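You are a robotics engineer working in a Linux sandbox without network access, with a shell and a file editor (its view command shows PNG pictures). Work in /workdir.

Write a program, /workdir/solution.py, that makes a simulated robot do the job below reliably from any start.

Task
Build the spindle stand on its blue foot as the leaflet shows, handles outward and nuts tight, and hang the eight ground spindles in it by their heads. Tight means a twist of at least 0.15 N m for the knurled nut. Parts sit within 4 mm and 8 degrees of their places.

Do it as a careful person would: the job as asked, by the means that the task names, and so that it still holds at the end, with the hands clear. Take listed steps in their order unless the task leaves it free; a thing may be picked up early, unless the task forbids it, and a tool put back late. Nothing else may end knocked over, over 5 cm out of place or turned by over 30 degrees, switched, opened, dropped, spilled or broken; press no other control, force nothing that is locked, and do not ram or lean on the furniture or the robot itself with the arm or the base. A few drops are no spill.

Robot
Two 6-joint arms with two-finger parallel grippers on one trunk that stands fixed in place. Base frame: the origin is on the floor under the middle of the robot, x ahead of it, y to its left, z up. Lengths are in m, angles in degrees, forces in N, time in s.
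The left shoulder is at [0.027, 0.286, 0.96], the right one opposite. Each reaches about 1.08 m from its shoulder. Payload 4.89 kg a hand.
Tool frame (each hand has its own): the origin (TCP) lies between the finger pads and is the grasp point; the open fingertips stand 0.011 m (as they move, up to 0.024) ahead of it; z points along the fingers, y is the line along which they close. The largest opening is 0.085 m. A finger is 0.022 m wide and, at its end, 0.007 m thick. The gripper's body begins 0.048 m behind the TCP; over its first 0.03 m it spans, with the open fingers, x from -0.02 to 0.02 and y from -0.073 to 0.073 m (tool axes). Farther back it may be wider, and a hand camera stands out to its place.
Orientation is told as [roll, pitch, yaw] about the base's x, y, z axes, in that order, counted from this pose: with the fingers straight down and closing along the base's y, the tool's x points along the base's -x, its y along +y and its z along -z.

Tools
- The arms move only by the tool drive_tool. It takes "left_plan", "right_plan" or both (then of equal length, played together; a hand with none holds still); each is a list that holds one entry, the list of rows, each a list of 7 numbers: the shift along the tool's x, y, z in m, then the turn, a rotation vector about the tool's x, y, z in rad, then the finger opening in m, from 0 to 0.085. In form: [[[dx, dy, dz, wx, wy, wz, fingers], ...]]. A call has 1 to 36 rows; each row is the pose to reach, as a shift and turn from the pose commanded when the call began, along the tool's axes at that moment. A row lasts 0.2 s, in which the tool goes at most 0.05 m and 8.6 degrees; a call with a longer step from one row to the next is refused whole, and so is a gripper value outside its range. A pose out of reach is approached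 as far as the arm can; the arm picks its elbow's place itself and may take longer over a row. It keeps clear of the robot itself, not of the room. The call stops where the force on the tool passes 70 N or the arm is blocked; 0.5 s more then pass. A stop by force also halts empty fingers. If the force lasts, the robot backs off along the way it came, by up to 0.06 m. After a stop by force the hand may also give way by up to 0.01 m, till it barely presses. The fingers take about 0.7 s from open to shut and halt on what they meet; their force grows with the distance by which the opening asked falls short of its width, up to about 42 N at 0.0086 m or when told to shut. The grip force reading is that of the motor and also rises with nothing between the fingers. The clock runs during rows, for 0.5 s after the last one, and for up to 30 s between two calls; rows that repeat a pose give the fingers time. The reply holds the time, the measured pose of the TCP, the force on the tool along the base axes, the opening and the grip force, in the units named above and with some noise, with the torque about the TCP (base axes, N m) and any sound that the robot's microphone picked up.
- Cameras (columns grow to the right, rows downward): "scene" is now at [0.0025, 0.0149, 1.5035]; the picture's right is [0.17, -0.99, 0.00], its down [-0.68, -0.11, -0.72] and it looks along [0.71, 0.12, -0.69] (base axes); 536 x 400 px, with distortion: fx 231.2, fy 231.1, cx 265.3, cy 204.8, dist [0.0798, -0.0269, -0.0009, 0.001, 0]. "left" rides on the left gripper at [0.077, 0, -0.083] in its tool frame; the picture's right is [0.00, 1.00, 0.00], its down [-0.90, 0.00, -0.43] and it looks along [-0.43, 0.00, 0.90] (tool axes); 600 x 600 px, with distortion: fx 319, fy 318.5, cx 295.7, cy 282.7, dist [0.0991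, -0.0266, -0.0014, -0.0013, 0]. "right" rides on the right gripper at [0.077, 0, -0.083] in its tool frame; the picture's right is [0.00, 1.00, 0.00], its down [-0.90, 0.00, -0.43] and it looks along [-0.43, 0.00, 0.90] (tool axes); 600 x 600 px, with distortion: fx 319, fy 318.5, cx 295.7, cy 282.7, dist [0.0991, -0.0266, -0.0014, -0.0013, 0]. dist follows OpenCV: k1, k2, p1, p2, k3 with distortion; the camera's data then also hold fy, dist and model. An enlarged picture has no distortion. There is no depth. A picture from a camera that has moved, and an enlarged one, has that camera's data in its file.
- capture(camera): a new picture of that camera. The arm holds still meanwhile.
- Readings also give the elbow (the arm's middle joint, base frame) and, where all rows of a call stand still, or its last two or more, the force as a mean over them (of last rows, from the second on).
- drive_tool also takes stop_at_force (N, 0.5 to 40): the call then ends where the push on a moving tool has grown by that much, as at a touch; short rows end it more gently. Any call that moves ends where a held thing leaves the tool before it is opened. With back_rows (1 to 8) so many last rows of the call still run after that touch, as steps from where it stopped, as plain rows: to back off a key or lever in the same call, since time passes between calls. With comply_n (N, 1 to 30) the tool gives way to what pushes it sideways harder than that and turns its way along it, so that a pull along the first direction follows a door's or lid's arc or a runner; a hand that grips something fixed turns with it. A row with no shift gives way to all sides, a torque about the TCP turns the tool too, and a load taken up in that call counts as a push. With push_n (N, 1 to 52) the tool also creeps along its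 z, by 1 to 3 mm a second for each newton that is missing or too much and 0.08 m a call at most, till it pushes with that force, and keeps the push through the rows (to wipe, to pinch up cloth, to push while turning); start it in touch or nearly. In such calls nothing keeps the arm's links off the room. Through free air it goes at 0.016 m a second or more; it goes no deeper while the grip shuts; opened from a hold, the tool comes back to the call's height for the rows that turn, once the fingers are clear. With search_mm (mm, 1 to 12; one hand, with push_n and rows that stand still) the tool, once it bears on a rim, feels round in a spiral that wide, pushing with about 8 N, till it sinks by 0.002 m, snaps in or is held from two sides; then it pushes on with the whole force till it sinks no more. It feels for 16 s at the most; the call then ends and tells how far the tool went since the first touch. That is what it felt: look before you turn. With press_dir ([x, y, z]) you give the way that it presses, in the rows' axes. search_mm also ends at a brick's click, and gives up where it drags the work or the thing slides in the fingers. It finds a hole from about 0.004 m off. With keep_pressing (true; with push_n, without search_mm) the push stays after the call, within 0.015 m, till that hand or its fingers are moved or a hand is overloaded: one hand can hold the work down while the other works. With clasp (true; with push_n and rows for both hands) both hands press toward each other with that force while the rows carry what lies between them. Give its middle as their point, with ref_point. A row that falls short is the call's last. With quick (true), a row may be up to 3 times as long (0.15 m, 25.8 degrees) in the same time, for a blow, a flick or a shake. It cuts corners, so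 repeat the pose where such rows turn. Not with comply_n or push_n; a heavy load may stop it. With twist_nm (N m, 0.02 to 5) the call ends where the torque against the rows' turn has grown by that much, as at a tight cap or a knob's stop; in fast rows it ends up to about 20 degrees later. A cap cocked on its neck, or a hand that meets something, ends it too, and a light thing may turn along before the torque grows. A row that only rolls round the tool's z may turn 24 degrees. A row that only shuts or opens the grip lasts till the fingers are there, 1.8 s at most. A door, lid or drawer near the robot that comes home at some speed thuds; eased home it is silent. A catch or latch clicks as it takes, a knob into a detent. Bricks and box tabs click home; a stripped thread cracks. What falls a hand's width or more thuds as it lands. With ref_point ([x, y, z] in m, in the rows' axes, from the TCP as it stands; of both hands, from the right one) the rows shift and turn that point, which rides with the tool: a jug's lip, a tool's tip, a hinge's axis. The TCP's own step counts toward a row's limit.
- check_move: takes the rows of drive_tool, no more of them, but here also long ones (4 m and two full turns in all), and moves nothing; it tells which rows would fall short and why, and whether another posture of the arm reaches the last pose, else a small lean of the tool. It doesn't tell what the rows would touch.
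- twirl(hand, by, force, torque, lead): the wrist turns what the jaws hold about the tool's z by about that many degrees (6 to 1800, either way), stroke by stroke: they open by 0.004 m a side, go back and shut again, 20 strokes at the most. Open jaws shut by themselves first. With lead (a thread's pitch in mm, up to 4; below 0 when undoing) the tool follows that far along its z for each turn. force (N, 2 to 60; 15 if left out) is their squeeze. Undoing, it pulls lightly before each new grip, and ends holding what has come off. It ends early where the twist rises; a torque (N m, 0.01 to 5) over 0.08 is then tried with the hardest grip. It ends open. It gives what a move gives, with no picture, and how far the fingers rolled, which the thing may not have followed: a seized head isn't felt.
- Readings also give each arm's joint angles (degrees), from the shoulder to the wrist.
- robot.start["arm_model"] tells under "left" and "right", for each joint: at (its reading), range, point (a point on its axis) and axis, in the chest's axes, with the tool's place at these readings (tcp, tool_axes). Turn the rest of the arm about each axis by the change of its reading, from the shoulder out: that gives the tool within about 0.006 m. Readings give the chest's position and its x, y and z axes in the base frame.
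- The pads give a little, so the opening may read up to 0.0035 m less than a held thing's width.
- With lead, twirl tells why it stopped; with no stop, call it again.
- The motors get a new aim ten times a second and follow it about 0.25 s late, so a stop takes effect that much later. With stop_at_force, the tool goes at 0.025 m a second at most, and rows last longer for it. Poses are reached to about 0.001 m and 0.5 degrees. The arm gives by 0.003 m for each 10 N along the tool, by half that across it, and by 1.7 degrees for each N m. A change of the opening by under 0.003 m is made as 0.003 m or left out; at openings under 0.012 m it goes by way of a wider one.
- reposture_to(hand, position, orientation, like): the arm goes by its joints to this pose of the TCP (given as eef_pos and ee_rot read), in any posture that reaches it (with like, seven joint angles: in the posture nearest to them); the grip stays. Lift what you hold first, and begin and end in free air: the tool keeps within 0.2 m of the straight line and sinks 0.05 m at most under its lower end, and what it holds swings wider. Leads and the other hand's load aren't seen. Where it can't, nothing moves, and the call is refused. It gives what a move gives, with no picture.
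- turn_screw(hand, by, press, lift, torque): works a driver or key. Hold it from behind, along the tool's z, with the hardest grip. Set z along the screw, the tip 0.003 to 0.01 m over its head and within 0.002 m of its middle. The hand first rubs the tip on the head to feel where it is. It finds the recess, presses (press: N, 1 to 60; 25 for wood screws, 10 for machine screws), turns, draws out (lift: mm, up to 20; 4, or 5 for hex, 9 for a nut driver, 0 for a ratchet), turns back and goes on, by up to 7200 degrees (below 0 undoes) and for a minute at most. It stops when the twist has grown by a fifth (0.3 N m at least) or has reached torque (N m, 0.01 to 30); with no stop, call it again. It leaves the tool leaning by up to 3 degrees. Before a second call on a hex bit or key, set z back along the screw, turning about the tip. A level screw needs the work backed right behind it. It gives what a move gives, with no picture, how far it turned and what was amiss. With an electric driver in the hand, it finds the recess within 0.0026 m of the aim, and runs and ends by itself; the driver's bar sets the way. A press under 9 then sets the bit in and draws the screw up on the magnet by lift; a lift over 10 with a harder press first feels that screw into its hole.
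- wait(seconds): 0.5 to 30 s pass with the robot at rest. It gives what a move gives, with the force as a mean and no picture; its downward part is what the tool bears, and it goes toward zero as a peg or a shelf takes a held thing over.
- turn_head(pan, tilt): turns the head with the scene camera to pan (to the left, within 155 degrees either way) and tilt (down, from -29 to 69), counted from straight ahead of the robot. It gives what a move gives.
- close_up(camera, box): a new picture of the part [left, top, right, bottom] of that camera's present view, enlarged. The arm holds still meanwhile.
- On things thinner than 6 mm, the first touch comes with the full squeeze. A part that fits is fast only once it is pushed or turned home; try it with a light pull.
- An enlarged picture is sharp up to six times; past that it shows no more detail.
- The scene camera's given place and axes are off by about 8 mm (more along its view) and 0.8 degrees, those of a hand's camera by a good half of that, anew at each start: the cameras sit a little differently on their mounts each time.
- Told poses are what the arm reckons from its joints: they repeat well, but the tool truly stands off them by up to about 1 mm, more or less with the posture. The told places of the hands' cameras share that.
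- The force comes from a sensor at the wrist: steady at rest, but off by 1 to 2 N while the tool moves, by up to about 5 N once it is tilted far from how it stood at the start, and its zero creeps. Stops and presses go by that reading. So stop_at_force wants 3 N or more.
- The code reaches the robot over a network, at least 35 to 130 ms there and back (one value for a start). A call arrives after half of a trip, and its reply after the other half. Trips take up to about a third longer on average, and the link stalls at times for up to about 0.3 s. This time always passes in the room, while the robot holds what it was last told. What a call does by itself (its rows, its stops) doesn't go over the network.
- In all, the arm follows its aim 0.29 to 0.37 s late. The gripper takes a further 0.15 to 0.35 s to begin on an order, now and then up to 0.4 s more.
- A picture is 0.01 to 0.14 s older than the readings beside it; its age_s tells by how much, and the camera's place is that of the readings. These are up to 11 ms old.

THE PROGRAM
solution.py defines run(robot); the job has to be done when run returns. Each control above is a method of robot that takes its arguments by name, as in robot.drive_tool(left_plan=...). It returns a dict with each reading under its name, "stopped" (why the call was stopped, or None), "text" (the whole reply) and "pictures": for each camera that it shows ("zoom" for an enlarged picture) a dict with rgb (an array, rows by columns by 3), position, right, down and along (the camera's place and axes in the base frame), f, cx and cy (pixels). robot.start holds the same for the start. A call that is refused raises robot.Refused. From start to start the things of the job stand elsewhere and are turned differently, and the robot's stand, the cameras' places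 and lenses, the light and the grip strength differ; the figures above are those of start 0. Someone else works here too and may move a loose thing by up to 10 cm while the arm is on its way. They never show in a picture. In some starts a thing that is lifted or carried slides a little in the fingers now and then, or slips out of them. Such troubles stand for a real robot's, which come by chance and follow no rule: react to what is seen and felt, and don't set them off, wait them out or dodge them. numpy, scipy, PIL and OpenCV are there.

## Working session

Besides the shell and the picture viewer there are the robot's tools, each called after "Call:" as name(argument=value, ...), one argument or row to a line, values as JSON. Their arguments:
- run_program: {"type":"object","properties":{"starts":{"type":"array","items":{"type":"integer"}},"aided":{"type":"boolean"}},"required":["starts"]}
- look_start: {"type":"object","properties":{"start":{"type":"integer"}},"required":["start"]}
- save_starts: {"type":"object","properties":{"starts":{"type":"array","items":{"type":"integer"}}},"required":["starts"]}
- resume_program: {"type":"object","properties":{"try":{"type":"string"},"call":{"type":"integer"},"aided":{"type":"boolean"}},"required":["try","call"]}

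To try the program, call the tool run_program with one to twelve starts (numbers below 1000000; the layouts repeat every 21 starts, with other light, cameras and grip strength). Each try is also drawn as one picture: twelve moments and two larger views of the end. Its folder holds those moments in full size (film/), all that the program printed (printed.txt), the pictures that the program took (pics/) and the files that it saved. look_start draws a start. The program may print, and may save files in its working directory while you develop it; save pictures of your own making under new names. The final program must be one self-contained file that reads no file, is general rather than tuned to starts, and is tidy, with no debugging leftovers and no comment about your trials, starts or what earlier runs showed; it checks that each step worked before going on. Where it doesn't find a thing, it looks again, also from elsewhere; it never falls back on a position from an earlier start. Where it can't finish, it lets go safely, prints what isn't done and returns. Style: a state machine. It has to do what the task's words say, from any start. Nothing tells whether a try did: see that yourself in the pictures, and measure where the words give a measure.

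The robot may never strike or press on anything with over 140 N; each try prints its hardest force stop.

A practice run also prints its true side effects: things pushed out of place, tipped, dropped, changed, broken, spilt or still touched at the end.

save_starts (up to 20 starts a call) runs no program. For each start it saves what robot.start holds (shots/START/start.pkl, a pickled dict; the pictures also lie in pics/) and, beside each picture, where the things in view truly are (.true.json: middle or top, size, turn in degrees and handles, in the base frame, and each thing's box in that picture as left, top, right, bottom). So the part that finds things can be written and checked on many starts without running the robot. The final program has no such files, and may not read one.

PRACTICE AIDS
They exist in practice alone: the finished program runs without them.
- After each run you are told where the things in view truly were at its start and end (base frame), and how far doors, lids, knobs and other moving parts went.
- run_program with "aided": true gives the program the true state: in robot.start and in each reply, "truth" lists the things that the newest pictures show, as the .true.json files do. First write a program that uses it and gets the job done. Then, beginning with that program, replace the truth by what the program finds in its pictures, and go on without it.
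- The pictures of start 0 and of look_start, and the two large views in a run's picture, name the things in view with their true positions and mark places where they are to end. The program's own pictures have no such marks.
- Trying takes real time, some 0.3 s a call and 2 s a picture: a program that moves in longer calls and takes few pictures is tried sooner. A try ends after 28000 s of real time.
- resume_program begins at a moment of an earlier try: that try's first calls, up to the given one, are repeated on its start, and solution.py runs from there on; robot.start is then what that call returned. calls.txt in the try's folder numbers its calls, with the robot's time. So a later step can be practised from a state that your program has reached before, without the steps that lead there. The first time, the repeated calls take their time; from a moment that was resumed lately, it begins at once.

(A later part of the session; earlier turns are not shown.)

Call:
run_program(
  starts=[3,4,5,6,7,8,9,10,11,12,13,14],
  aided=true,
)

```text
start 3: the program crashed; ended at 0 s after 0 calls; force stops 0; side effects: none; picture: runs/021_start3/film.png
truly, at the start (base frame, m): stand foot middle [0.75, 0.158, 0.757], turned 154.0 degrees; hole plate middle [0.885, 0.483, 0.775], turned -92.0 degrees; lifting handle middle [0.71, 0.598, 0.754], turned 57.0 degrees; lifting handle middle [0.735, 0.383, 0.754], turned 123.0 degrees; stand leg middle [0.715, -0.04, 0.83], turned -90.0 degrees; stand leg middle [0.715, -0.1, 0.83], turned -90.0 degrees; stand leg middle [0.715, -0.16, 0.83], turned -90.0 degrees; stand leg middle [0.715, -0.22, 0.83], turned -90.0 degrees; ground spindle middle [0.835, -0.018, 0.772], turned -90.0 degrees; ground spindle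 middle [0.835, -0.05, 0.772], turned -90.0 degrees; ground spindle middle [0.835, -0.082, 0.772], turned -90.0 degrees; ground spindle middle [0.835, -0.114, 0.772], turned -90.0 degrees; ground spindle middle [0.835, -0.146, 0.772], turned -90.0 degrees; ground spindle middle [0.835, -0.178, 0.772], turned -90.0 degrees; ground spindle middle [0.835, -0.21, 0.772], turned -90.0 degrees; ground spindle middle [0.835, -0.242, 0.772], turned -90.0 degrees
truly, at the end (base frame, m): stand foot middle [0.75, 0.158, 0.757], turned 154.0 degrees; hole plate middle [0.885, 0.483, 0.775], turned -92.0 degrees; lifting handle middle [0.71, 0.598, 0.754], turned 57.0 degrees; lifting handle middle [0.735, 0.383, 0.754], turned 123.0 degrees; stand leg middle [0.715, -0.04, 0.83], turned -90.0 degrees; stand leg middle [0.715, -0.1, 0.83], turned -90.0 degrees; stand leg middle [0.715, -0.16, 0.83], turned -90.0 degrees; stand leg middle [0.715, -0.22, 0.83], turned -90.0 degrees; ground spindle middle [0.835, -0.018, 0.772], turned -90.0 degrees; ground spindle middle [0.835, -0.05, 0.772], turned -90.0 degrees; ground spindle middle [0.835, -0.082, 0.772], turned -90.0 degrees; ground spindle middle [0.835, -0.114, 0.772], turned -90.0 degrees; ground spindle middle [0.835, -0.146, 0.772], turned -90.0 degrees; ground spindle middle [0.835, -0.178, 0.772], turned -90.0 degrees; ground spindle middle [0.835, -0.21, 0.772], turned -90.0 degrees; ground spindle middle [0.835, -0.242, 0.772], turned -90.0 degrees
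Traceback (most recent call last):
  File "solution.py", line 2551, in run
    job.run()
    ~~~~~~~^^
  File "solution.py", line 2246, in run
    checkpoint(self)
    ~~~~~~~~~~^^^^^^
  File "solution.py", line 2531, in checkpoint
    with open('states.pkl', 'ab') as f: pickle.dump((_rec.n, d), f)
                                        ~~~~~~~~~~~^^^^^^^^^^^^^^^^
AttributeError: Can't get local object 'run.<locals>.<lambda>'

start 4: the program crashed; ended at 0 s after 0 calls; force stops 0; side effects: none; picture: runs/021_start4/film.png
truly, at the start (base frame, m): stand foot middle [0.828, 0.169, 0.757], turned 28.0 degrees; hole plate middle [0.957, 0.514, 0.775], turned -89.0 degrees; lifting handle middle [0.777, 0.53, 0.754], turned -90.0 degrees; lifting handle middle [0.804, 0.44, 0.754], turned -89.0 degrees; stand leg middle [0.779, -0.046, 0.83], turned -98.0 degrees; stand leg middle [0.77, -0.105, 0.83], turned -98.0 degrees; stand leg middle [0.761, -0.165, 0.83], turned -98.0 degrees; stand leg middle [0.752, -0.224, 0.83], turned -98.0 degrees; ground spindle middle [0.9, -0.042, 0.772], turned -98.0 degrees; ground spindle middle [0.896, -0.073, 0.772], turned -98.0 degrees; ground spindle middle [0.891, -0.105, 0.772], turned -98.0 degrees; ground spindle middle [0.886, -0.137, 0.772], turned -98.0 degrees; ground spindle middle [0.882, -0.168, 0.772], turned -98.0 degrees; ground spindle middle [0.877, -0.2, 0.772], turned -98.0 degrees; ground spindle middle [0.872, -0.232, 0.772], turned -98.0 degrees; ground spindle middle [0.868, -0.263, 0.772], turned -98.0 degrees
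truly, at the end (base frame, m): stand foot middle [0.828, 0.169, 0.757], turned 28.0 degrees; hole plate middle [0.957, 0.514, 0.775], turned -89.0 degrees; lifting handle middle [0.777, 0.53, 0.754], turned -90.0 degrees; lifting handle middle [0.804, 0.44, 0.754], turned -89.0 degrees; stand leg middle [0.779, -0.046, 0.83], turned -98.0 degrees; stand leg middle [0.77, -0.105, 0.83], turned -98.0 degrees; stand leg middle [0.761, -0.165, 0.83], turned -98.0 degrees; stand leg middle [0.752, -0.224, 0.83], turned -98.0 degrees; ground spindle middle [0.9, -0.042, 0.772], turned -98.0 degrees; ground spindle middle [0.896, -0.073, 0.772], turned -98.0 degrees; ground spindle middle [0.891, -0.105, 0.772], turned -98.0 degrees; ground spindle middle [0.886, -0.137, 0.772], turned -98.0 degrees; ground spindle middle [0.882, -0.168, 0.772], turned -98.0 degrees; ground spindle middle [0.877, -0.2, 0.772], turned -98.0 degrees; ground spindle middle [0.872, -0.232, 0.772], turned -98.0 degrees; ground spindle middle [0.868, -0.263, 0.772], turned -98.0 degrees
Traceback (most recent call last):
  File "solution.py", line 2551, in run
    job.run()
    ~~~~~~~^^
  File "solution.py", line 2246, in run
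    checkpoint(self)
    ~~~~~~~~~~^^^^^^
  File "solution.py", line 2531, in checkpoint
    with open('states.pkl', 'ab') as f: pickle.dump((_rec.n, d), f)
                                        ~~~~~~~~~~~^^^^^^^^^^^^^^^^
AttributeError: Can't get local object 'run.<locals>.<lambda>'

start 5: the program crashed; ended at 0 s after 0 calls; force stops 0; side effects: none; picture: runs/021_start5/film.png
truly, at the start (base frame, m): stand foot middle [0.824, 0.244, 0.757], turned 16.0 degrees; hole plate middle [0.894, 0.516, 0.775], turned -94.0 degrees; lifting handle middle [0.667, 0.63, 0.753], turned -6.0 degrees; lifting handle middle [0.787, 0.509, 0.754], turned 177.0 degrees; stand leg middle [0.765, 0.01, 0.83], turned -90.0 degrees; stand leg middle [0.765, -0.05, 0.83], turned -90.0 degrees; stand leg middle [0.765, -0.11, 0.83], turned -90.0 degrees; stand leg middle [0.765, -0.17, 0.83], turned -90.0 degrees; ground spindle middle [0.885, 0.032, 0.772], turned -90.0 degrees; ground spindle middle [0.885, 0.0, 0.772], turned -90.0 degrees; ground spindle middle [0.885, -0.032, 0.772], turned -90.0 degrees; ground spindle middle [0.885, -0.064, 0.772], turned -90.0 degrees; ground spindle middle [0.885, -0.096, 0.772], turned -90.0 degrees; ground spindle middle [0.885, -0.128, 0.772], turned -90.0 degrees; ground spindle middle [0.885, -0.16, 0.772], turned -90.0 degrees; ground spindle middle [0.885, -0.192, 0.772], turned -90.0 degrees
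truly, at the end (base frame, m): stand foot middle [0.824, 0.244, 0.757], turned 16.0 degrees; hole plate middle [0.894, 0.516, 0.775], turned -94.0 degrees; lifting handle middle [0.667, 0.63, 0.753], turned -6.0 degrees; lifting handle middle [0.787, 0.509, 0.754], turned 177.0 degrees; stand leg middle [0.765, 0.01, 0.83], turned -90.0 degrees; stand leg middle [0.765, -0.05, 0.83], turned -90.0 degrees; stand leg middle [0.765, -0.11, 0.83], turned -90.0 degrees; stand leg middle [0.765, -0.17, 0.83], turned -90.0 degrees; ground spindle middle [0.885, 0.032, 0.772], turned -90.0 degrees; ground spindle middle [0.885, 0.0, 0.772], turned -90.0 degrees; ground spindle middle [0.885, -0.032, 0.772], turned -90.0 degrees; ground spindle middle [0.885, -0.064, 0.772], turned -90.0 degrees; ground spindle middle [0.885, -0.096, 0.772], turned -90.0 degrees; ground spindle middle [0.885, -0.128, 0.772], turned -90.0 degrees; ground spindle middle [0.885, -0.16, 0.772], turned -90.0 degrees; ground spindle middle [0.885, -0.192, 0.772], turned -90.0 degrees
Traceback (most recent call last):
  File "solution.py", line 2551, in run
    job.run()
    ~~~~~~~^^
  File "solution.py", line 2246, in run
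    checkpoint(self)
    ~~~~~~~~~~^^^^^^
  File "solution.py", line 2531, in checkpoint
    with open('states.pkl', 'ab') as f: pickle.dump((_rec.n, d), f)
                                        ~~~~~~~~~~~^^^^^^^^^^^^^^^^
AttributeError: Can't get local object 'run.<locals>.<lambda>'

start 6: the program crashed; ended at 0 s after 0 calls; force stops 0; side effects: none; picture: runs/021_start6/film.png
truly, at the start (base frame, m): stand foot middle [0.696, 0.176, 0.757], turned 176.0 degrees; hole plate middle [0.787, 0.529, 0.775], turned -88.0 degrees; lifting handle middle [0.675, 0.611, 0.754], turned 36.0 degrees; lifting handle middle [0.637, 0.37, 0.752], turned 7.0 degrees; stand leg middle [0.709, 0.005, 0.83], turned -92.0 degrees; stand leg middle [0.708, -0.055, 0.83], turned -92.0 degrees; stand leg middle [0.706, -0.115, 0.83], turned -92.0 degrees; stand leg middle [0.704, -0.175, 0.83], turned -92.0 degrees; ground spindle middle [0.83, 0.024, 0.772], turned -92.0 degrees; ground spindle middle [0.829, -0.008, 0.772], turned -92.0 degrees; ground spindle middle [0.828, -0.04, 0.772], turned -92.0 degrees; ground spindle middle [0.827, -0.072, 0.772], turned -92.0 degrees; ground spindle middle [0.826, -0.104, 0.772], turned -92.0 degrees; ground spindle middle [0.826, -0.136, 0.772], turned -92.0 degrees; ground spindle middle [0.825, -0.168, 0.772], turned -92.0 degrees; ground spindle middle [0.824, -0.2, 0.772], turned -92.0 degrees
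truly, at the end (base frame, m): stand foot middle [0.696, 0.176, 0.757], turned 176.0 degrees; hole plate middle [0.787, 0.529, 0.775], turned -88.0 degrees; lifting handle middle [0.675, 0.611, 0.754], turned 36.0 degrees; lifting handle middle [0.637, 0.37, 0.752], turned 7.0 degrees; stand leg middle [0.709, 0.005, 0.83], turned -92.0 degrees; stand leg middle [0.708, -0.055, 0.83], turned -92.0 degrees; stand leg middle [0.706, -0.115, 0.83], turned -92.0 degrees; stand leg middle [0.704, -0.175, 0.83], turned -92.0 degrees; ground spindle middle [0.83, 0.024, 0.772], turned -92.0 degrees; ground spindle middle [0.829, -0.008, 0.772], turned -92.0 degrees; ground spindle middle [0.828, -0.04, 0.772], turned -92.0 degrees; ground spindle middle [0.827, -0.072, 0.772], turned -92.0 degrees; ground spindle middle [0.826, -0.104, 0.772], turned -92.0 degrees; ground spindle middle [0.826, -0.136, 0.772], turned -92.0 degrees; ground spindle middle [0.825, -0.168, 0.772], turned -92.0 degrees; ground spindle middle [0.824, -0.2, 0.772], turned -92.0 degrees
Traceback (most recent call last):
  File "solution.py", line 2551, in run
    job.run()
    ~~~~~~~^^
  File "solution.py", line 2246, in run
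    checkpoint(self)
    ~~~~~~~~~~^^^^^^
  File "solution.py", line 2531, in checkpoint
    with open('states.pkl', 'ab') as f: pickle.dump((_rec.n, d), f)
                                        ~~~~~~~~~~~^^^^^^^^^^^^^^^^
AttributeError: Can't get local object 'run.<locals>.<lambda>'

start 7: the program crashed; ended at 0 s after 0 calls; force stops 0; side effects: none; picture: runs/021_start7/film.png
truly, at the start (base frame, m): stand foot middle [0.878, 0.189, 0.757], turned -93.0 degrees; hole plate middle [0.9, 0.506, 0.775], turned -95.0 degrees; lifting handle middle [0.738, 0.618, 0.754], turned 49.0 degrees; lifting handle middle [0.727, 0.38, 0.754], turned -16.0 degrees; stand leg middle [0.759, -0.032, 0.83], turned -83.0 degrees; stand leg middle [0.766, -0.091, 0.83], turned -83.0 degrees; stand leg middle [0.773, -0.151, 0.83], turned -83.0 degrees; stand leg middle [0.78, -0.21, 0.83], turned -83.0 degrees; ground spindle middle [0.875, 0.004, 0.772], turned -83.0 degrees; ground spindle middle [0.879, -0.027, 0.772], turned -83.0 degrees; ground spindle middle [0.883, -0.059, 0.772], turned -83.0 degrees; ground spindle middle [0.887, -0.091, 0.772], turned -83.0 degrees; ground spindle middle [0.89, -0.123, 0.772], turned -83.0 degrees; ground spindle middle [0.894, -0.155, 0.772], turned -83.0 degrees; ground spindle middle [0.898, -0.186, 0.772], turned -83.0 degrees; ground spindle middle [0.902, -0.218, 0.772], turned -83.0 degrees
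truly, at the end (base frame, m): stand foot middle [0.878, 0.189, 0.757], turned -93.0 degrees; hole plate middle [0.9, 0.506, 0.775], turned -95.0 degrees; lifting handle middle [0.738, 0.618, 0.754], turned 49.0 degrees; lifting handle middle [0.727, 0.38, 0.754], turned -16.0 degrees; stand leg middle [0.759, -0.032, 0.83], turned -83.0 degrees; stand leg middle [0.766, -0.091, 0.83], turned -83.0 degrees; stand leg middle [0.773, -0.151, 0.83], turned -83.0 degrees; stand leg middle [0.78, -0.21, 0.83], turned -83.0 degrees; ground spindle middle [0.875, 0.004, 0.772], turned -83.0 degrees; ground spindle middle [0.879, -0.027, 0.772], turned -83.0 degrees; ground spindle middle [0.883, -0.059, 0.772], turned -83.0 degrees; ground spindle middle [0.887, -0.091, 0.772], turned -83.0 degrees; ground spindle middle [0.89, -0.123, 0.772], turned -83.0 degrees; ground spindle middle [0.894, -0.155, 0.772], turned -83.0 degrees; ground spindle middle [0.898, -0.186, 0.772], turned -83.0 degrees; ground spindle middle [0.902, -0.218, 0.772], turned -83.0 degrees
Traceback (most recent call last):
  File "solution.py", line 2551, in run
    job.run()
    ~~~~~~~^^
  File "solution.py", line 2246, in run
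    checkpoint(self)
    ~~~~~~~~~~^^^^^^
  File "solution.py", line 2531, in checkpoint
    with open('states.pkl', 'ab') as f: pickle.dump((_rec.n, d), f)
                                        ~~~~~~~~~~~^^^^^^^^^^^^^^^^
AttributeError: Can't get local object 'run.<locals>.<lambda>'

start 8: the program crashed; ended at 0 s after 0 calls; force stops 0; side effects: none; picture: runs/021_start8/film.png
truly, at the start (base frame, m): stand foot middle [0.832, 0.227, 0.757], turned -160.0 degrees; hole plate middle [0.9, 0.572, 0.775], turned -86.0 degrees; lifting handle middle [0.716, 0.672, 0.754], turned 88.0 degrees; lifting handle middle [0.75, 0.491, 0.754], turned -86.0 degrees; stand leg middle [0.765, 0.01, 0.83], turned -90.0 degrees; stand leg middle [0.765, -0.05, 0.83], turned -90.0 degrees; stand leg middle [0.765, -0.11, 0.83], turned -90.0 degrees; stand leg middle [0.765, -0.17, 0.83], turned -90.0 degrees; ground spindle middle [0.885, 0.032, 0.772], turned -90.0 degrees; ground spindle middle [0.885, 0.0, 0.772], turned -90.0 degrees; ground spindle middle [0.885, -0.032, 0.772], turned -90.0 degrees; ground spindle middle [0.885, -0.064, 0.772], turned -90.0 degrees; ground spindle middle [0.885, -0.096, 0.772], turned -90.0 degrees; ground spindle middle [0.885, -0.128, 0.772], turned -90.0 degrees; ground spindle middle [0.885, -0.16, 0.772], turned -90.0 degrees; ground spindle middle [0.885, -0.192, 0.772], turned -90.0 degrees
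truly, at the end (base frame, m): stand foot middle [0.832, 0.227, 0.757], turned -160.0 degrees; hole plate middle [0.9, 0.572, 0.775], turned -86.0 degrees; lifting handle middle [0.716, 0.672, 0.754], turned 88.0 degrees; lifting handle middle [0.75, 0.491, 0.754], turned -86.0 degrees; stand leg middle [0.765, 0.01, 0.83], turned -90.0 degrees; stand leg middle [0.765, -0.05, 0.83], turned -90.0 degrees; stand leg middle [0.765, -0.11, 0.83], turned -90.0 degrees; stand leg middle [0.765, -0.17, 0.83], turned -90.0 degrees; ground spindle middle [0.885, 0.032, 0.772], turned -90.0 degrees; ground spindle middle [0.885, 0.0, 0.772], turned -90.0 degrees; ground spindle middle [0.885, -0.032, 0.772], turned -90.0 degrees; ground spindle middle [0.885, -0.064, 0.772], turned -90.0 degrees; ground spindle middle [0.885, -0.096, 0.772], turned -90.0 degrees; ground spindle middle [0.885, -0.128, 0.772], turned -90.0 degrees; ground spindle middle [0.885, -0.16, 0.772], turned -90.0 degrees; ground spindle middle [0.885, -0.192, 0.772], turned -90.0 degrees
Traceback (most recent call last):
  File "solution.py", line 2551, in run
    job.run()
    ~~~~~~~^^
  File "solution.py", line 2246, in run
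    checkpoint(self)
    ~~~~~~~~~~^^^^^^
  File "solution.py", line 2531, in checkpoint
    with open('states.pkl', 'ab') as f: pickle.dump((_rec.n, d), f)
                                        ~~~~~~~~~~~^^^^^^^^^^^^^^^^
AttributeError: Can't get local object 'run.<locals>.<lambda>'

start 9: the program crashed; ended at 0 s after 0 calls; force stops 0; side effects: none; picture: runs/021_start9/film.png
truly, at the start (base frame, m): stand foot middle [0.744, 0.143, 0.757], turned 6.0 degrees; hole plate middle [0.85, 0.442, 0.775], turned -86.0 degrees; lifting handle middle [0.699, 0.466, 0.754], turned 76.0 degrees; lifting handle middle [0.7, 0.361, 0.754], turned -86.0 degrees; stand leg middle [0.727, -0.079, 0.83], turned -82.0 degrees; stand leg middle [0.735, -0.138, 0.83], turned -82.0 degrees; stand leg middle [0.744, -0.197, 0.83], turned -82.0 degrees; stand leg middle [0.752, -0.257, 0.83], turned -82.0 degrees; ground spindle middle [0.843, -0.04, 0.772], turned -82.0 degrees; ground spindle middle [0.847, -0.071, 0.772], turned -82.0 degrees; ground spindle middle [0.852, -0.103, 0.772], turned -82.0 degrees; ground spindle middle [0.856, -0.135, 0.772], turned -82.0 degrees; ground spindle middle [0.861, -0.166, 0.772], turned -82.0 degrees; ground spindle middle [0.865, -0.198, 0.772], turned -82.0 degrees; ground spindle middle [0.87, -0.23, 0.772], turned -82.0 degrees; ground spindle middle [0.874, -0.261, 0.772], turned -82.0 degrees
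truly, at the end (base frame, m): stand foot middle [0.744, 0.143, 0.757], turned 6.0 degrees; hole plate middle [0.85, 0.442, 0.775], turned -86.0 degrees; lifting handle middle [0.699, 0.466, 0.754], turned 76.0 degrees; lifting handle middle [0.7, 0.361, 0.754], turned -86.0 degrees; stand leg middle [0.727, -0.079, 0.83], turned -82.0 degrees; stand leg middle [0.735, -0.138, 0.83], turned -82.0 degrees; stand leg middle [0.744, -0.197, 0.83], turned -82.0 degrees; stand leg middle [0.752, -0.257, 0.83], turned -82.0 degrees; ground spindle middle [0.843, -0.04, 0.772], turned -82.0 degrees; ground spindle middle [0.847, -0.071, 0.772], turned -82.0 degrees; ground spindle middle [0.852, -0.103, 0.772], turned -82.0 degrees; ground spindle middle [0.856, -0.135, 0.772], turned -82.0 degrees; ground spindle middle [0.861, -0.166, 0.772], turned -82.0 degrees; ground spindle middle [0.865, -0.198, 0.772], turned -82.0 degrees; ground spindle middle [0.87, -0.23, 0.772], turned -82.0 degrees; ground spindle middle [0.874, -0.261, 0.772], turned -82.0 degrees
Traceback (most recent call last):
  File "solution.py", line 2551, in run
    job.run()
    ~~~~~~~^^
  File "solution.py", line 2246, in run
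    checkpoint(self)
    ~~~~~~~~~~^^^^^^
  File "solution.py", line 2531, in checkpoint
    with open('states.pkl', 'ab') as f: pickle.dump((_rec.n, d), f)
                                        ~~~~~~~~~~~^^^^^^^^^^^^^^^^
AttributeError: Can't get local object 'run.<locals>.<lambda>'

start 10: the program crashed; ended at 0 s after 0 calls; force stops 0; side effects: none; picture: runs/021_start10/film.png
truly, at the start (base frame, m): stand foot middle [0.755, 0.131, 0.757], turned -87.0 degrees; hole plate middle [0.824, 0.461, 0.775], turned -88.0 degrees; lifting handle middle [0.614, 0.505, 0.754], turned 143.0 degrees; lifting handle middle [0.671, 0.351, 0.754], turned -82.0 degrees; stand leg middle [0.663, -0.093, 0.83], turned -93.0 degrees; stand leg middle [0.659, -0.153, 0.83], turned -93.0 degrees; stand leg middle [0.656, -0.213, 0.83], turned -93.0 degrees; stand leg middle [0.653, -0.273, 0.83], turned -93.0 degrees; ground spindle middle [0.784, -0.077, 0.772], turned -93.0 degrees; ground spindle middle [0.782, -0.109, 0.772], turned -93.0 degrees; ground spindle middle [0.78, -0.141, 0.772], turned -93.0 degrees; ground spindle middle [0.779, -0.173, 0.772], turned -93.0 degrees; ground spindle middle [0.777, -0.205, 0.772], turned -93.0 degrees; ground spindle middle [0.775, -0.237, 0.772], turned -93.0 degrees; ground spindle middle [0.774, -0.269, 0.772], turned -93.0 degrees; ground spindle middle [0.772, -0.301, 0.772], turned -93.0 degrees
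truly, at the end (base frame, m): stand foot middle [0.755, 0.131, 0.757], turned -87.0 degrees; hole plate middle [0.824, 0.461, 0.775], turned -88.0 degrees; lifting handle middle [0.614, 0.505, 0.754], turned 143.0 degrees; lifting handle middle [0.671, 0.351, 0.754], turned -82.0 degrees; stand leg middle [0.663, -0.093, 0.83], turned -93.0 degrees; stand leg middle [0.659, -0.153, 0.83], turned -93.0 degrees; stand leg middle [0.656, -0.213, 0.83], turned -93.0 degrees; stand leg middle [0.653, -0.273, 0.83], turned -93.0 degrees; ground spindle middle [0.784, -0.077, 0.772], turned -93.0 degrees; ground spindle middle [0.782, -0.109, 0.772], turned -93.0 degrees; ground spindle middle [0.78, -0.141, 0.772], turned -93.0 degrees; ground spindle middle [0.779, -0.173, 0.772], turned -93.0 degrees; ground spindle middle [0.777, -0.205, 0.772], turned -93.0 degrees; ground spindle middle [0.775, -0.237, 0.772], turned -93.0 degrees; ground spindle middle [0.774, -0.269, 0.772], turned -93.0 degrees; ground spindle middle [0.772, -0.301, 0.772], turned -93.0 degrees
Traceback (most recent call last):
  File "solution.py", line 2551, in run
    job.run()
    ~~~~~~~^^
  File "solution.py", line 2246, in run
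    checkpoint(self)
    ~~~~~~~~~~^^^^^^
  File "solution.py", line 2531, in checkpoint
    with open('states.pkl', 'ab') as f: pickle.dump((_rec.n, d), f)
                                        ~~~~~~~~~~~^^^^^^^^^^^^^^^^
AttributeError: Can't get local object 'run.<locals>.<lambda>'

start 11: the program crashed; ended at 0 s after 0 calls; force stops 0; side effects: none; picture: runs/021_start11/film.png
truly, at the start (base frame, m): stand foot middle [0.83, 0.255, 0.757], turned -22.0 degrees; hole plate middle [0.891, 0.575, 0.775], turned -93.0 degrees; lifting handle middle [0.728, 0.707, 0.754], turned 10.0 degrees; lifting handle middle [0.736, 0.557, 0.754], turned -33.0 degrees; stand leg middle [0.765, 0.06, 0.83], turned -90.0 degrees; stand leg middle [0.765, 0.0, 0.83], turned -90.0 degrees; stand leg middle [0.765, -0.06, 0.83], turned -90.0 degrees; stand leg middle [0.765, -0.12, 0.83], turned -90.0 degrees; ground spindle middle [0.885, 0.082, 0.772], turned -90.0 degrees; ground spindle middle [0.885, 0.05, 0.772], turned -90.0 degrees; ground spindle middle [0.885, 0.018, 0.772], turned -90.0 degrees; ground spindle middle [0.885, -0.014, 0.772], turned -90.0 degrees; ground spindle middle [0.885, -0.046, 0.772], turned -90.0 degrees; ground spindle middle [0.885, -0.078, 0.772], turned -90.0 degrees; ground spindle middle [0.885, -0.11, 0.772], turned -90.0 degrees; ground spindle middle [0.885, -0.142, 0.772], turned -90.0 degrees
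truly, at the end (base frame, m): stand foot middle [0.83, 0.255, 0.757], turned -22.0 degrees; hole plate middle [0.891, 0.575, 0.775], turned -93.0 degrees; lifting handle middle [0.728, 0.707, 0.754], turned 10.0 degrees; lifting handle middle [0.736, 0.557, 0.754], turned -33.0 degrees; stand leg middle [0.765, 0.06, 0.83], turned -90.0 degrees; stand leg middle [0.765, 0.0, 0.83], turned -90.0 degrees; stand leg middle [0.765, -0.06, 0.83], turned -90.0 degrees; stand leg middle [0.765, -0.12, 0.83], turned -90.0 degrees; ground spindle middle [0.885, 0.082, 0.772], turned -90.0 degrees; ground spindle middle [0.885, 0.05, 0.772], turned -90.0 degrees; ground spindle middle [0.885, 0.018, 0.772], turned -90.0 degrees; ground spindle middle [0.885, -0.014, 0.772], turned -90.0 degrees; ground spindle middle [0.885, -0.046, 0.772], turned -90.0 degrees; ground spindle middle [0.885, -0.078, 0.772], turned -90.0 degrees; ground spindle middle [0.885, -0.11, 0.772], turned -90.0 degrees; ground spindle middle [0.885, -0.142, 0.772], turned -90.0 degrees
Traceback (most recent call last):
  File "solution.py", line 2551, in run
    job.run()
    ~~~~~~~^^
  File "solution.py", line 2246, in run
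    checkpoint(self)
    ~~~~~~~~~~^^^^^^
  File "solution.py", line 2531, in checkpoint
    with open('states.pkl', 'ab') as f: pickle.dump((_rec.n, d), f)
                                        ~~~~~~~~~~~^^^^^^^^^^^^^^^^
AttributeError: Can't get local object 'run.<locals>.<lambda>'

start 12: the program crashed; ended at 0 s after 0 calls; force stops 0; side effects: none; picture: runs/021_start12/film.png
truly, at the start (base frame, m): stand foot middle [0.711, 0.136, 0.757], turned 14.0 degrees; hole plate middle [0.804, 0.453, 0.775], turned -86.0 degrees; lifting handle middle [0.594, 0.546, 0.754], turned 14.0 degrees; lifting handle middle [0.658, 0.401, 0.754], turned 136.0 degrees; stand leg middle [0.651, -0.092, 0.83], turned -80.0 degrees; stand leg middle [0.661, -0.151, 0.83], turned -80.0 degrees; stand leg middle [0.671, -0.21, 0.83], turned -80.0 degrees; stand leg middle [0.681, -0.269, 0.83], turned -80.0 degrees; ground spindle middle [0.766, -0.05, 0.772], turned -80.0 degrees; ground spindle middle [0.771, -0.081, 0.772], turned -80.0 degrees; ground spindle middle [0.777, -0.113, 0.772], turned -80.0 degrees; ground spindle middle [0.782, -0.145, 0.772], turned -80.0 degrees; ground spindle middle [0.787, -0.176, 0.772], turned -80.0 degrees; ground spindle middle [0.793, -0.208, 0.772], turned -80.0 degrees; ground spindle middle [0.798, -0.239, 0.772], turned -80.0 degrees; ground spindle middle [0.803, -0.271, 0.772], turned -80.0 degrees
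truly, at the end (base frame, m): stand foot middle [0.711, 0.136, 0.757], turned 14.0 degrees; hole plate middle [0.804, 0.453, 0.775], turned -86.0 degrees; lifting handle middle [0.594, 0.546, 0.754], turned 14.0 degrees; lifting handle middle [0.658, 0.401, 0.754], turned 136.0 degrees; stand leg middle [0.651, -0.092, 0.83], turned -80.0 degrees; stand leg middle [0.661, -0.151, 0.83], turned -80.0 degrees; stand leg middle [0.671, -0.21, 0.83], turned -80.0 degrees; stand leg middle [0.681, -0.269, 0.83], turned -80.0 degrees; ground spindle middle [0.766, -0.05, 0.772], turned -80.0 degrees; ground spindle middle [0.771, -0.081, 0.772], turned -80.0 degrees; ground spindle middle [0.777, -0.113, 0.772], turned -80.0 degrees; ground spindle middle [0.782, -0.145, 0.772], turned -80.0 degrees; ground spindle middle [0.787, -0.176, 0.772], turned -80.0 degrees; ground spindle middle [0.793, -0.208, 0.772], turned -80.0 degrees; ground spindle middle [0.798, -0.239, 0.772], turned -80.0 degrees; ground spindle middle [0.803, -0.271, 0.772], turned -80.0 degrees
Traceback (most recent call last):
  File "solution.py", line 2551, in run
    job.run()
    ~~~~~~~^^
  File "solution.py", line 2246, in run
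    checkpoint(self)
    ~~~~~~~~~~^^^^^^
  File "solution.py", line 2531, in checkpoint
    with open('states.pkl', 'ab') as f: pickle.dump((_rec.n, d), f)
                                        ~~~~~~~~~~~^^^^^^^^^^^^^^^^
AttributeError: Can't get local object 'run.<locals>.<lambda>'

start 13: the program crashed; ended at 0 s after 0 calls; force stops 0; side effects: none; picture: runs/021_start13/film.png
truly, at the start (base frame, m): stand foot middle [0.838, 0.186, 0.757], turned -176.0 degrees; hole plate middle [0.926, 0.584, 0.775], turned -92.0 degrees; lifting handle middle [0.694, 0.574, 0.754], turned 166.0 degrees; lifting handle middle [0.807, 0.477, 0.754], turned 10.0 degrees; stand leg middle [0.765, 0.01, 0.83], turned -90.0 degrees; stand leg middle [0.765, -0.05, 0.83], turned -90.0 degrees; stand leg middle [0.765, -0.11, 0.83], turned -90.0 degrees; stand leg middle [0.765, -0.17, 0.83], turned -90.0 degrees; ground spindle middle [0.885, 0.032, 0.772], turned -90.0 degrees; ground spindle middle [0.885, 0.0, 0.772], turned -90.0 degrees; ground spindle middle [0.885, -0.032, 0.772], turned -90.0 degrees; ground spindle middle [0.885, -0.064, 0.772], turned -90.0 degrees; ground spindle middle [0.885, -0.096, 0.772], turned -90.0 degrees; ground spindle middle [0.885, -0.128, 0.772], turned -90.0 degrees; ground spindle middle [0.885, -0.16, 0.772], turned -90.0 degrees; ground spindle middle [0.885, -0.192, 0.772], turned -90.0 degrees
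truly, at the end (base frame, m): stand foot middle [0.838, 0.186, 0.757], turned -176.0 degrees; hole plate middle [0.926, 0.584, 0.775], turned -92.0 degrees; lifting handle middle [0.694, 0.574, 0.754], turned 166.0 degrees; lifting handle middle [0.807, 0.477, 0.754], turned 10.0 degrees; stand leg middle [0.765, 0.01, 0.83], turned -90.0 degrees; stand leg middle [0.765, -0.05, 0.83], turned -90.0 degrees; stand leg middle [0.765, -0.11, 0.83], turned -90.0 degrees; stand leg middle [0.765, -0.17, 0.83], turned -90.0 degrees; ground spindle middle [0.885, 0.032, 0.772], turned -90.0 degrees; ground spindle middle [0.885, 0.0, 0.772], turned -90.0 degrees; ground spindle middle [0.885, -0.032, 0.772], turned -90.0 degrees; ground spindle middle [0.885, -0.064, 0.772], turned -90.0 degrees; ground spindle middle [0.885, -0.096, 0.772], turned -90.0 degrees; ground spindle middle [0.885, -0.128, 0.772], turned -90.0 degrees; ground spindle middle [0.885, -0.16, 0.772], turned -90.0 degrees; ground spindle middle [0.885, -0.192, 0.772], turned -90.0 degrees
Traceback (most recent call last):
  File "solution.py", line 2551, in run
    job.run()
    ~~~~~~~^^
  File "solution.py", line 2246, in run
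    checkpoint(self)
    ~~~~~~~~~~^^^^^^
  File "solution.py", line 2531, in checkpoint
    with open('states.pkl', 'ab') as f: pickle.dump((_rec.n, d), f)
                                        ~~~~~~~~~~~^^^^^^^^^^^^^^^^
AttributeError: Can't get local object 'run.<locals>.<lambda>'

start 14: the program crashed; ended at 0 s after 0 calls; force stops 0; side effects: none; picture: runs/021_start14/film.png
truly, at the start (base frame, m): stand foot middle [0.743, 0.229, 0.757], turned -84.0 degrees; hole plate middle [0.9, 0.576, 0.775], turned -85.0 degrees; lifting handle middle [0.723, 0.653, 0.754], turned 51.0 degrees; lifting handle middle [0.811, 0.493, 0.754], turned 172.0 degrees; stand leg middle [0.708, 0.023, 0.83], turned -96.0 degrees; stand leg middle [0.702, -0.037, 0.83], turned -96.0 degrees; stand leg middle [0.696, -0.097, 0.83], turned -96.0 degrees; stand leg middle [0.69, -0.156, 0.83], turned -96.0 degrees; ground spindle middle [0.829, 0.032, 0.772], turned -96.0 degrees; ground spindle middle [0.826, 0.001, 0.772], turned -96.0 degrees; ground spindle middle [0.823, -0.031, 0.772], turned -96.0 degrees; ground spindle middle [0.82, -0.063, 0.772], turned -96.0 degrees; ground spindle middle [0.816, -0.095, 0.772], turned -96.0 degrees; ground spindle middle [0.813, -0.127, 0.772], turned -96.0 degrees; ground spindle middle [0.81, -0.159, 0.772], turned -96.0 degrees; ground spindle middle [0.807, -0.19, 0.772], turned -96.0 degrees
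truly, at the end (base frame, m): stand foot middle [0.743, 0.229, 0.757], turned -84.0 degrees; hole plate middle [0.9, 0.576, 0.775], turned -85.0 degrees; lifting handle middle [0.723, 0.653, 0.754], turned 51.0 degrees; lifting handle middle [0.811, 0.493, 0.754], turned 172.0 degrees; stand leg middle [0.708, 0.023, 0.83], turned -96.0 degrees; stand leg middle [0.702, -0.037, 0.83], turned -96.0 degrees; stand leg middle [0.696, -0.097, 0.83], turned -96.0 degrees; stand leg middle [0.69, -0.156, 0.83], turned -96.0 degrees; ground spindle middle [0.829, 0.032, 0.772], turned -96.0 degrees; ground spindle middle [0.826, 0.001, 0.772], turned -96.0 degrees; ground spindle middle [0.823, -0.031, 0.772], turned -96.0 degrees; ground spindle middle [0.82, -0.063, 0.772], turned -96.0 degrees; ground spindle middle [0.816, -0.095, 0.772], turned -96.0 degrees; ground spindle middle [0.813, -0.127, 0.772], turned -96.0 degrees; ground spindle middle [0.81, -0.159, 0.772], turned -96.0 degrees; ground spindle middle [0.807, -0.19, 0.772], turned -96.0 degrees
Traceback (most recent call last):
  File "solution.py", line 2551, in run
    job.run()
    ~~~~~~~^^
  File "solution.py", line 2246, in run
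    checkpoint(self)
    ~~~~~~~~~~^^^^^^
  File "solution.py", line 2531, in checkpoint
    with open('states.pkl', 'ab') as f: pickle.dump((_rec.n, d), f)
                                        ~~~~~~~~~~~^^^^^^^^^^^^^^^^
AttributeError: Can't get local object 'run.<locals>.<lambda>'
```

Call:
run_program(
  starts=[3,4],
  aided=true,
)

```text
start 3: the program ran to its end; ended at 253 s after 151 calls; force stops 0; side effects: none; picture: runs/022_start3/film.png
truly, at the start (base frame, m): stand foot middle [0.75, 0.158, 0.757], turned 154.0 degrees; hole plate middle [0.885, 0.483, 0.775], turned -92.0 degrees; lifting handle middle [0.71, 0.598, 0.754], turned 57.0 degrees; lifting handle middle [0.735, 0.383, 0.754], turned 123.0 degrees; stand leg middle [0.715, -0.04, 0.83], turned -90.0 degrees; stand leg middle [0.715, -0.1, 0.83], turned -90.0 degrees; stand leg middle [0.715, -0.16, 0.83], turned -90.0 degrees; stand leg middle [0.715, -0.22, 0.83], turned -90.0 degrees; ground spindle middle [0.835, -0.018, 0.772], turned -90.0 degrees; ground spindle middle [0.835, -0.05, 0.772], turned -90.0 degrees; ground spindle middle [0.835, -0.082, 0.772], turned -90.0 degrees; ground spindle middle [0.835, -0.114, 0.772], turned -90.0 degrees; ground spindle middle [0.835, -0.146, 0.772], turned -90.0 degrees; ground spindle middle [0.835, -0.178, 0.772], turned -90.0 degrees; ground spindle middle [0.835, -0.21, 0.772], turned -90.0 degrees; ground spindle middle [0.835, -0.242, 0.772], turned -90.0 degrees
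truly, at the end (base frame, m): stand foot middle [0.712, 0.173, 0.757], turned 90.0 degrees; hole plate middle [0.885, 0.483, 0.775], turned -92.0 degrees; stand leg middle [0.761, 0.268, 0.824], turned 0.0 degrees; stand leg middle [0.763, 0.078, 0.824], turned 0.0 degrees; stand leg middle [0.661, 0.268, 0.824], turned 0.0 degrees; stand leg middle [0.663, 0.078, 0.824], turned -90.0 degrees; ground spindle middle [0.835, -0.018, 0.772], turned -90.0 degrees; ground spindle middle [0.835, -0.05, 0.772], turned -90.0 degrees; ground spindle middle [0.835, -0.082, 0.772], turned -90.0 degrees; ground spindle middle [0.835, -0.114, 0.772], turned -90.0 degrees; ground spindle middle [0.835, -0.146, 0.772], turned -90.0 degrees; ground spindle middle [0.835, -0.178, 0.772], turned -90.0 degrees; ground spindle middle [0.835, -0.21, 0.772], turned -90.0 degrees; ground spindle middle [0.835, -0.242, 0.772], turned -90.0 degrees; knurled nut middle [0.645, -0.009, 0.758], turned 18.0 degrees; knurled nut middle [0.596, -0.095, 0.748], turned 97.0 degrees
 is in reach
   [50 check_move] every row is in reach
   [53 check_move] every row is in reach
   [56 check_move] every row is in reach
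   [59 check_move] every row is in reach
   [62 check_move] every row is in reach
   [65 check_move] every row is in reach
#67 calibrated right 6 [-2.446  -1.467  -0.4754] [0.1017 0.4455 0.0489] [0.7107 0.1726 0.7731] -89.5055 0.0004
== #67 FETCH_LEG t=117 real=116 cpu=15
   [68 check_move] every row is in reach
   [70 check_move] every row is in reach
#72 legs [ 0.7144 -0.1292  0.7486] 0.2634 0.6373 [0.94, 0.93, 0.94, 0.89]
   [73 check_move] every row is in reach
#75 leg [0.3073 0.0524 0.    ] 0.8519
== #79 SEAT_LEG t=140 real=139 cpu=16
   [80 check_move] every row is in reach
#82 hover [ 0.049  -0.1767  0.    ] 1.0 leg moved [ 0.0912  0.9757 -0.2765] 0.0838 0.6531
#84 down True [ 0.0017 -0.4579 -0.1664] [-0.5  1.1 -3.8]
#85 touch [ 1.2952 -0.3666 -0.0006] 0.7969 1.0
#91 down False [ 0.2968 -0.2657 -9.5584] [ 2.1  2.6 -3.3]
#92 home [  0.3305  -0.1645 -30.1446] [-0.1  1.9 -2.5]
#95 seated [-0.0076  0.0337  0.175 ] 0.0896 0.9259
== #95 FETCH_LEG t=161 real=166 cpu=17
   [96 check_move] every row is in reach
#98 leg [0.1635 0.1408 0.    ] 0.8889
== #102 SEAT_LEG t=175 real=179 cpu=17
   [103 check_move] every row is in reach
#105 hover [-0.5896  0.1135  0.    ] 1.0 leg moved [0.6192 1.0085 1.4419] 0.4331 0.8542
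#110 down False [-0.2778 -0.6107 -9.9583] [-1.1  1.4 -4.2]
#111 home [  0.1828  -0.3112 -28.5414] [-0.3  0.7 -2.6]
#114 seated [ 0.0147 -0.2725  0.1593] 0.1339 0.9815
== #114 FETCH_LEG t=193 real=200 cpu=17
   [115 check_move] every row is in reach
#117 leg [-0.2346  0.1673  0.    ] 0.8519
== #121 SEAT_LEG t=206 real=213 cpu=17
   [122 check_move] every row is in reach
#124 hover [-0.3539 -0.1571  0.    ] 0.9844 leg moved [0.5383 1.0121 0.7335] 0.3039 0.898
#129 down False [-0.3406  0.3867 -9.2547] [-0.1  1.3 -4.4]
#130 home [ -0.1406   0.3867 -28.9547] [ 0.7  1.7 -3.1]
#133 seated [-0.021   0.0535  0.0821] 0.0618 0.8704
== #133 FETCH_LEG t=224 real=234 cpu=17
   [134 check_move] every row is in reach
#136 leg [-0.0053  0.4896  0.    ] 0.8519
== #142 SEAT_LEG t=239 real=249 cpu=17
   [143 check_move] every row is in reach
#145 hover [-0.2816  0.0813  0.    ] 1.0 leg moved [ 0.7023  0.8301 -0.1622] 0.6702 0.96
#147 down False [ 0.7981 -0.0384 -9.688 ] [ 3.2  2.2 -3.8]
#148 home [  0.8948   0.1733 -30.188 ] [ 0.1  2.  -2.1]
#151 seated [-0.0217 -0.0228  0.0866] 0.0738 0.9259
== #151 FETCH_PLATE t=253 real=267 cpu=18

start 4: the program ran to its end; ended at 338 s after 196 calls; force stops 0; side effects: none; picture: runs/022_start4/film.png
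truly, at the start (base frame, m): stand foot middle [0.828, 0.169, 0.757], turned 28.0 degrees; hole plate middle [0.957, 0.514, 0.775], turned -89.0 degrees; lifting handle middle [0.777, 0.53, 0.754], turned -90.0 degrees; lifting handle middle [0.804, 0.44, 0.754], turned -89.0 degrees; stand leg middle [0.779, -0.046, 0.83], turned -98.0 degrees; stand leg middle [0.77, -0.105, 0.83], turned -98.0 degrees; stand leg middle [0.761, -0.165, 0.83], turned -98.0 degrees; stand leg middle [0.752, -0.224, 0.83], turned -98.0 degrees; ground spindle middle [0.9, -0.042, 0.772], turned -98.0 degrees; ground spindle middle [0.896, -0.073, 0.772], turned -98.0 degrees; ground spindle middle [0.891, -0.105, 0.772], turned -98.0 degrees; ground spindle middle [0.886, -0.137, 0.772], turned -98.0 degrees; ground spindle middle [0.882, -0.168, 0.772], turned -98.0 degrees; ground spindle middle [0.877, -0.2, 0.772], turned -98.0 degrees; ground spindle middle [0.872, -0.232, 0.772], turned -98.0 degrees; ground spindle middle [0.868, -0.263, 0.772], turned -98.0 degrees
truly, at the end (base frame, m): stand foot middle [0.741, 0.19, 0.757], turned 90.0 degrees; hole plate middle [0.957, 0.514, 0.775], turned -89.0 degrees; lifting handle middle [0.777, 0.53, 0.754], turned -90.0 degrees; lifting handle middle [0.804, 0.44, 0.754], turned -89.0 degrees; stand leg middle [0.791, 0.285, 0.824], turned 0.0 degrees; stand leg middle [0.79, 0.095, 0.824], turned 0.0 degrees; stand leg middle [0.838, 0.382, 0.756], turned -98.0 degrees; stand leg middle [0.752, -0.224, 0.83], turned -98.0 degrees; ground spindle middle [0.901, -0.042, 0.772], turned -98.0 degrees; ground spindle middle [0.896, -0.073, 0.772], turned -98.0 degrees; ground spindle middle [0.891, -0.105, 0.772], turned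 -98.0 degrees; ground spindle middle [0.887, -0.137, 0.772], turned -98.0 degrees; ground spindle middle [0.882, -0.168, 0.772], turned -98.0 degrees; ground spindle middle [0.877, -0.2, 0.772], turned -98.0 degrees; ground spindle middle [0.873, -0.232, 0.772], turned -98.0 degrees; ground spindle middle [0.868, -0.263, 0.772], turned -98.0 degrees
k_move] every row is in reach
#111 hover [-0.2591  0.3105  0.    ] 1.0 leg moved [ 0.3185  0.6414 -0.0015] 0.3667 0.7778
#116 down True [-0.2087  0.3142  0.7254] [-1.  -0.1 -0.8]
#117 touch [ 1.0506 -0.1614  0.0052] 0.7031 1.0
#123 down False [ 0.0848 -0.0619 -9.4817] [-0.7 -0.1 -0.9]
#124 home [  0.3534  -0.0521 -29.6545] [-2.   0.4  8.2]
#127 seated [0.0271 0.1796 0.6204] 0.1485 0.8148
== #127 FETCH_LEG t=215 real=226 cpu=17
   [128 check_move] every row is in reach
#130 leg [0.3735 0.0957 0.    ] 0.7778
== #134 SEAT_LEG t=228 real=238 cpu=17
   [135 check_move] every row is in reach
SEAT_LEG: the left arm fell short of its goal
== #136 RECOVER t=235 real=247 cpu=17
   [138 check_move] every row is in reach
   [140 check_move] every row is in reach
   [143 check_move] every row is in reach
   [146 check_move] every row is in reach
RECOVER: the stand was not found
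== #148 RECOVER t=255 real=275 cpu=20
   [150 check_move] every row is in reach
   [153 check_move] every row is in reach
== #154 SEAT_LEG t=265 real=288 cpu=21
   [155 check_move] every row is in reach
#157 hover [6.2821 5.2076 0.    ] 0.4375 leg moved [-0.2207 -0.0193 -0.0014] 0.3585 0.6087
SEAT_LEG: the socket is no longer where it was
== #157 RECOVER t=268 real=293 cpu=21
   [159 check_move] every row is in reach
   [161 check_move] every row is in reach
   [164 check_move] every row is in reach
   [167 check_move] every row is in reach
RECOVER: the stand was not found
== #169 RECOVER t=289 real=321 cpu=24
   [171 check_move] every row is in reach
   [174 check_move] every row is in reach
== #175 SEAT_LEG t=299 real=333 cpu=25
   [176 check_move] every row is in reach
SEAT_LEG: the left arm fell short of its goal
== #177 RECOVER t=302 real=337 cpu=25
   [179 check_move] every row is in reach
   [181 check_move] every row is in reach
   [184 check_move] every row is in reach
   [187 check_move] every row is in reach
   [190 check_move] every row is in reach
== #191 SEAT_LEG t=328 real=370 cpu=27
   [192 check_move] every row is in reach
SEAT_LEG: the left arm fell short of its goal
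== #193 GIVE_UP t=331 real=374 cpu=28
Not done: 2 x leg, 1 x plate, 2 x handle, 4 x nut, 8 x spindle
   [195 check_move] every row is in reach
   [196 drive_tool] heard: thud | stopped in row 5 (left hand): the held thing left the tool; the commanded pose is now the measured one
GIVE_UP: the left arm was stopped: stopped in row 5 (left hand): the held thing left the tool; the commanded pose is now the measured one
```

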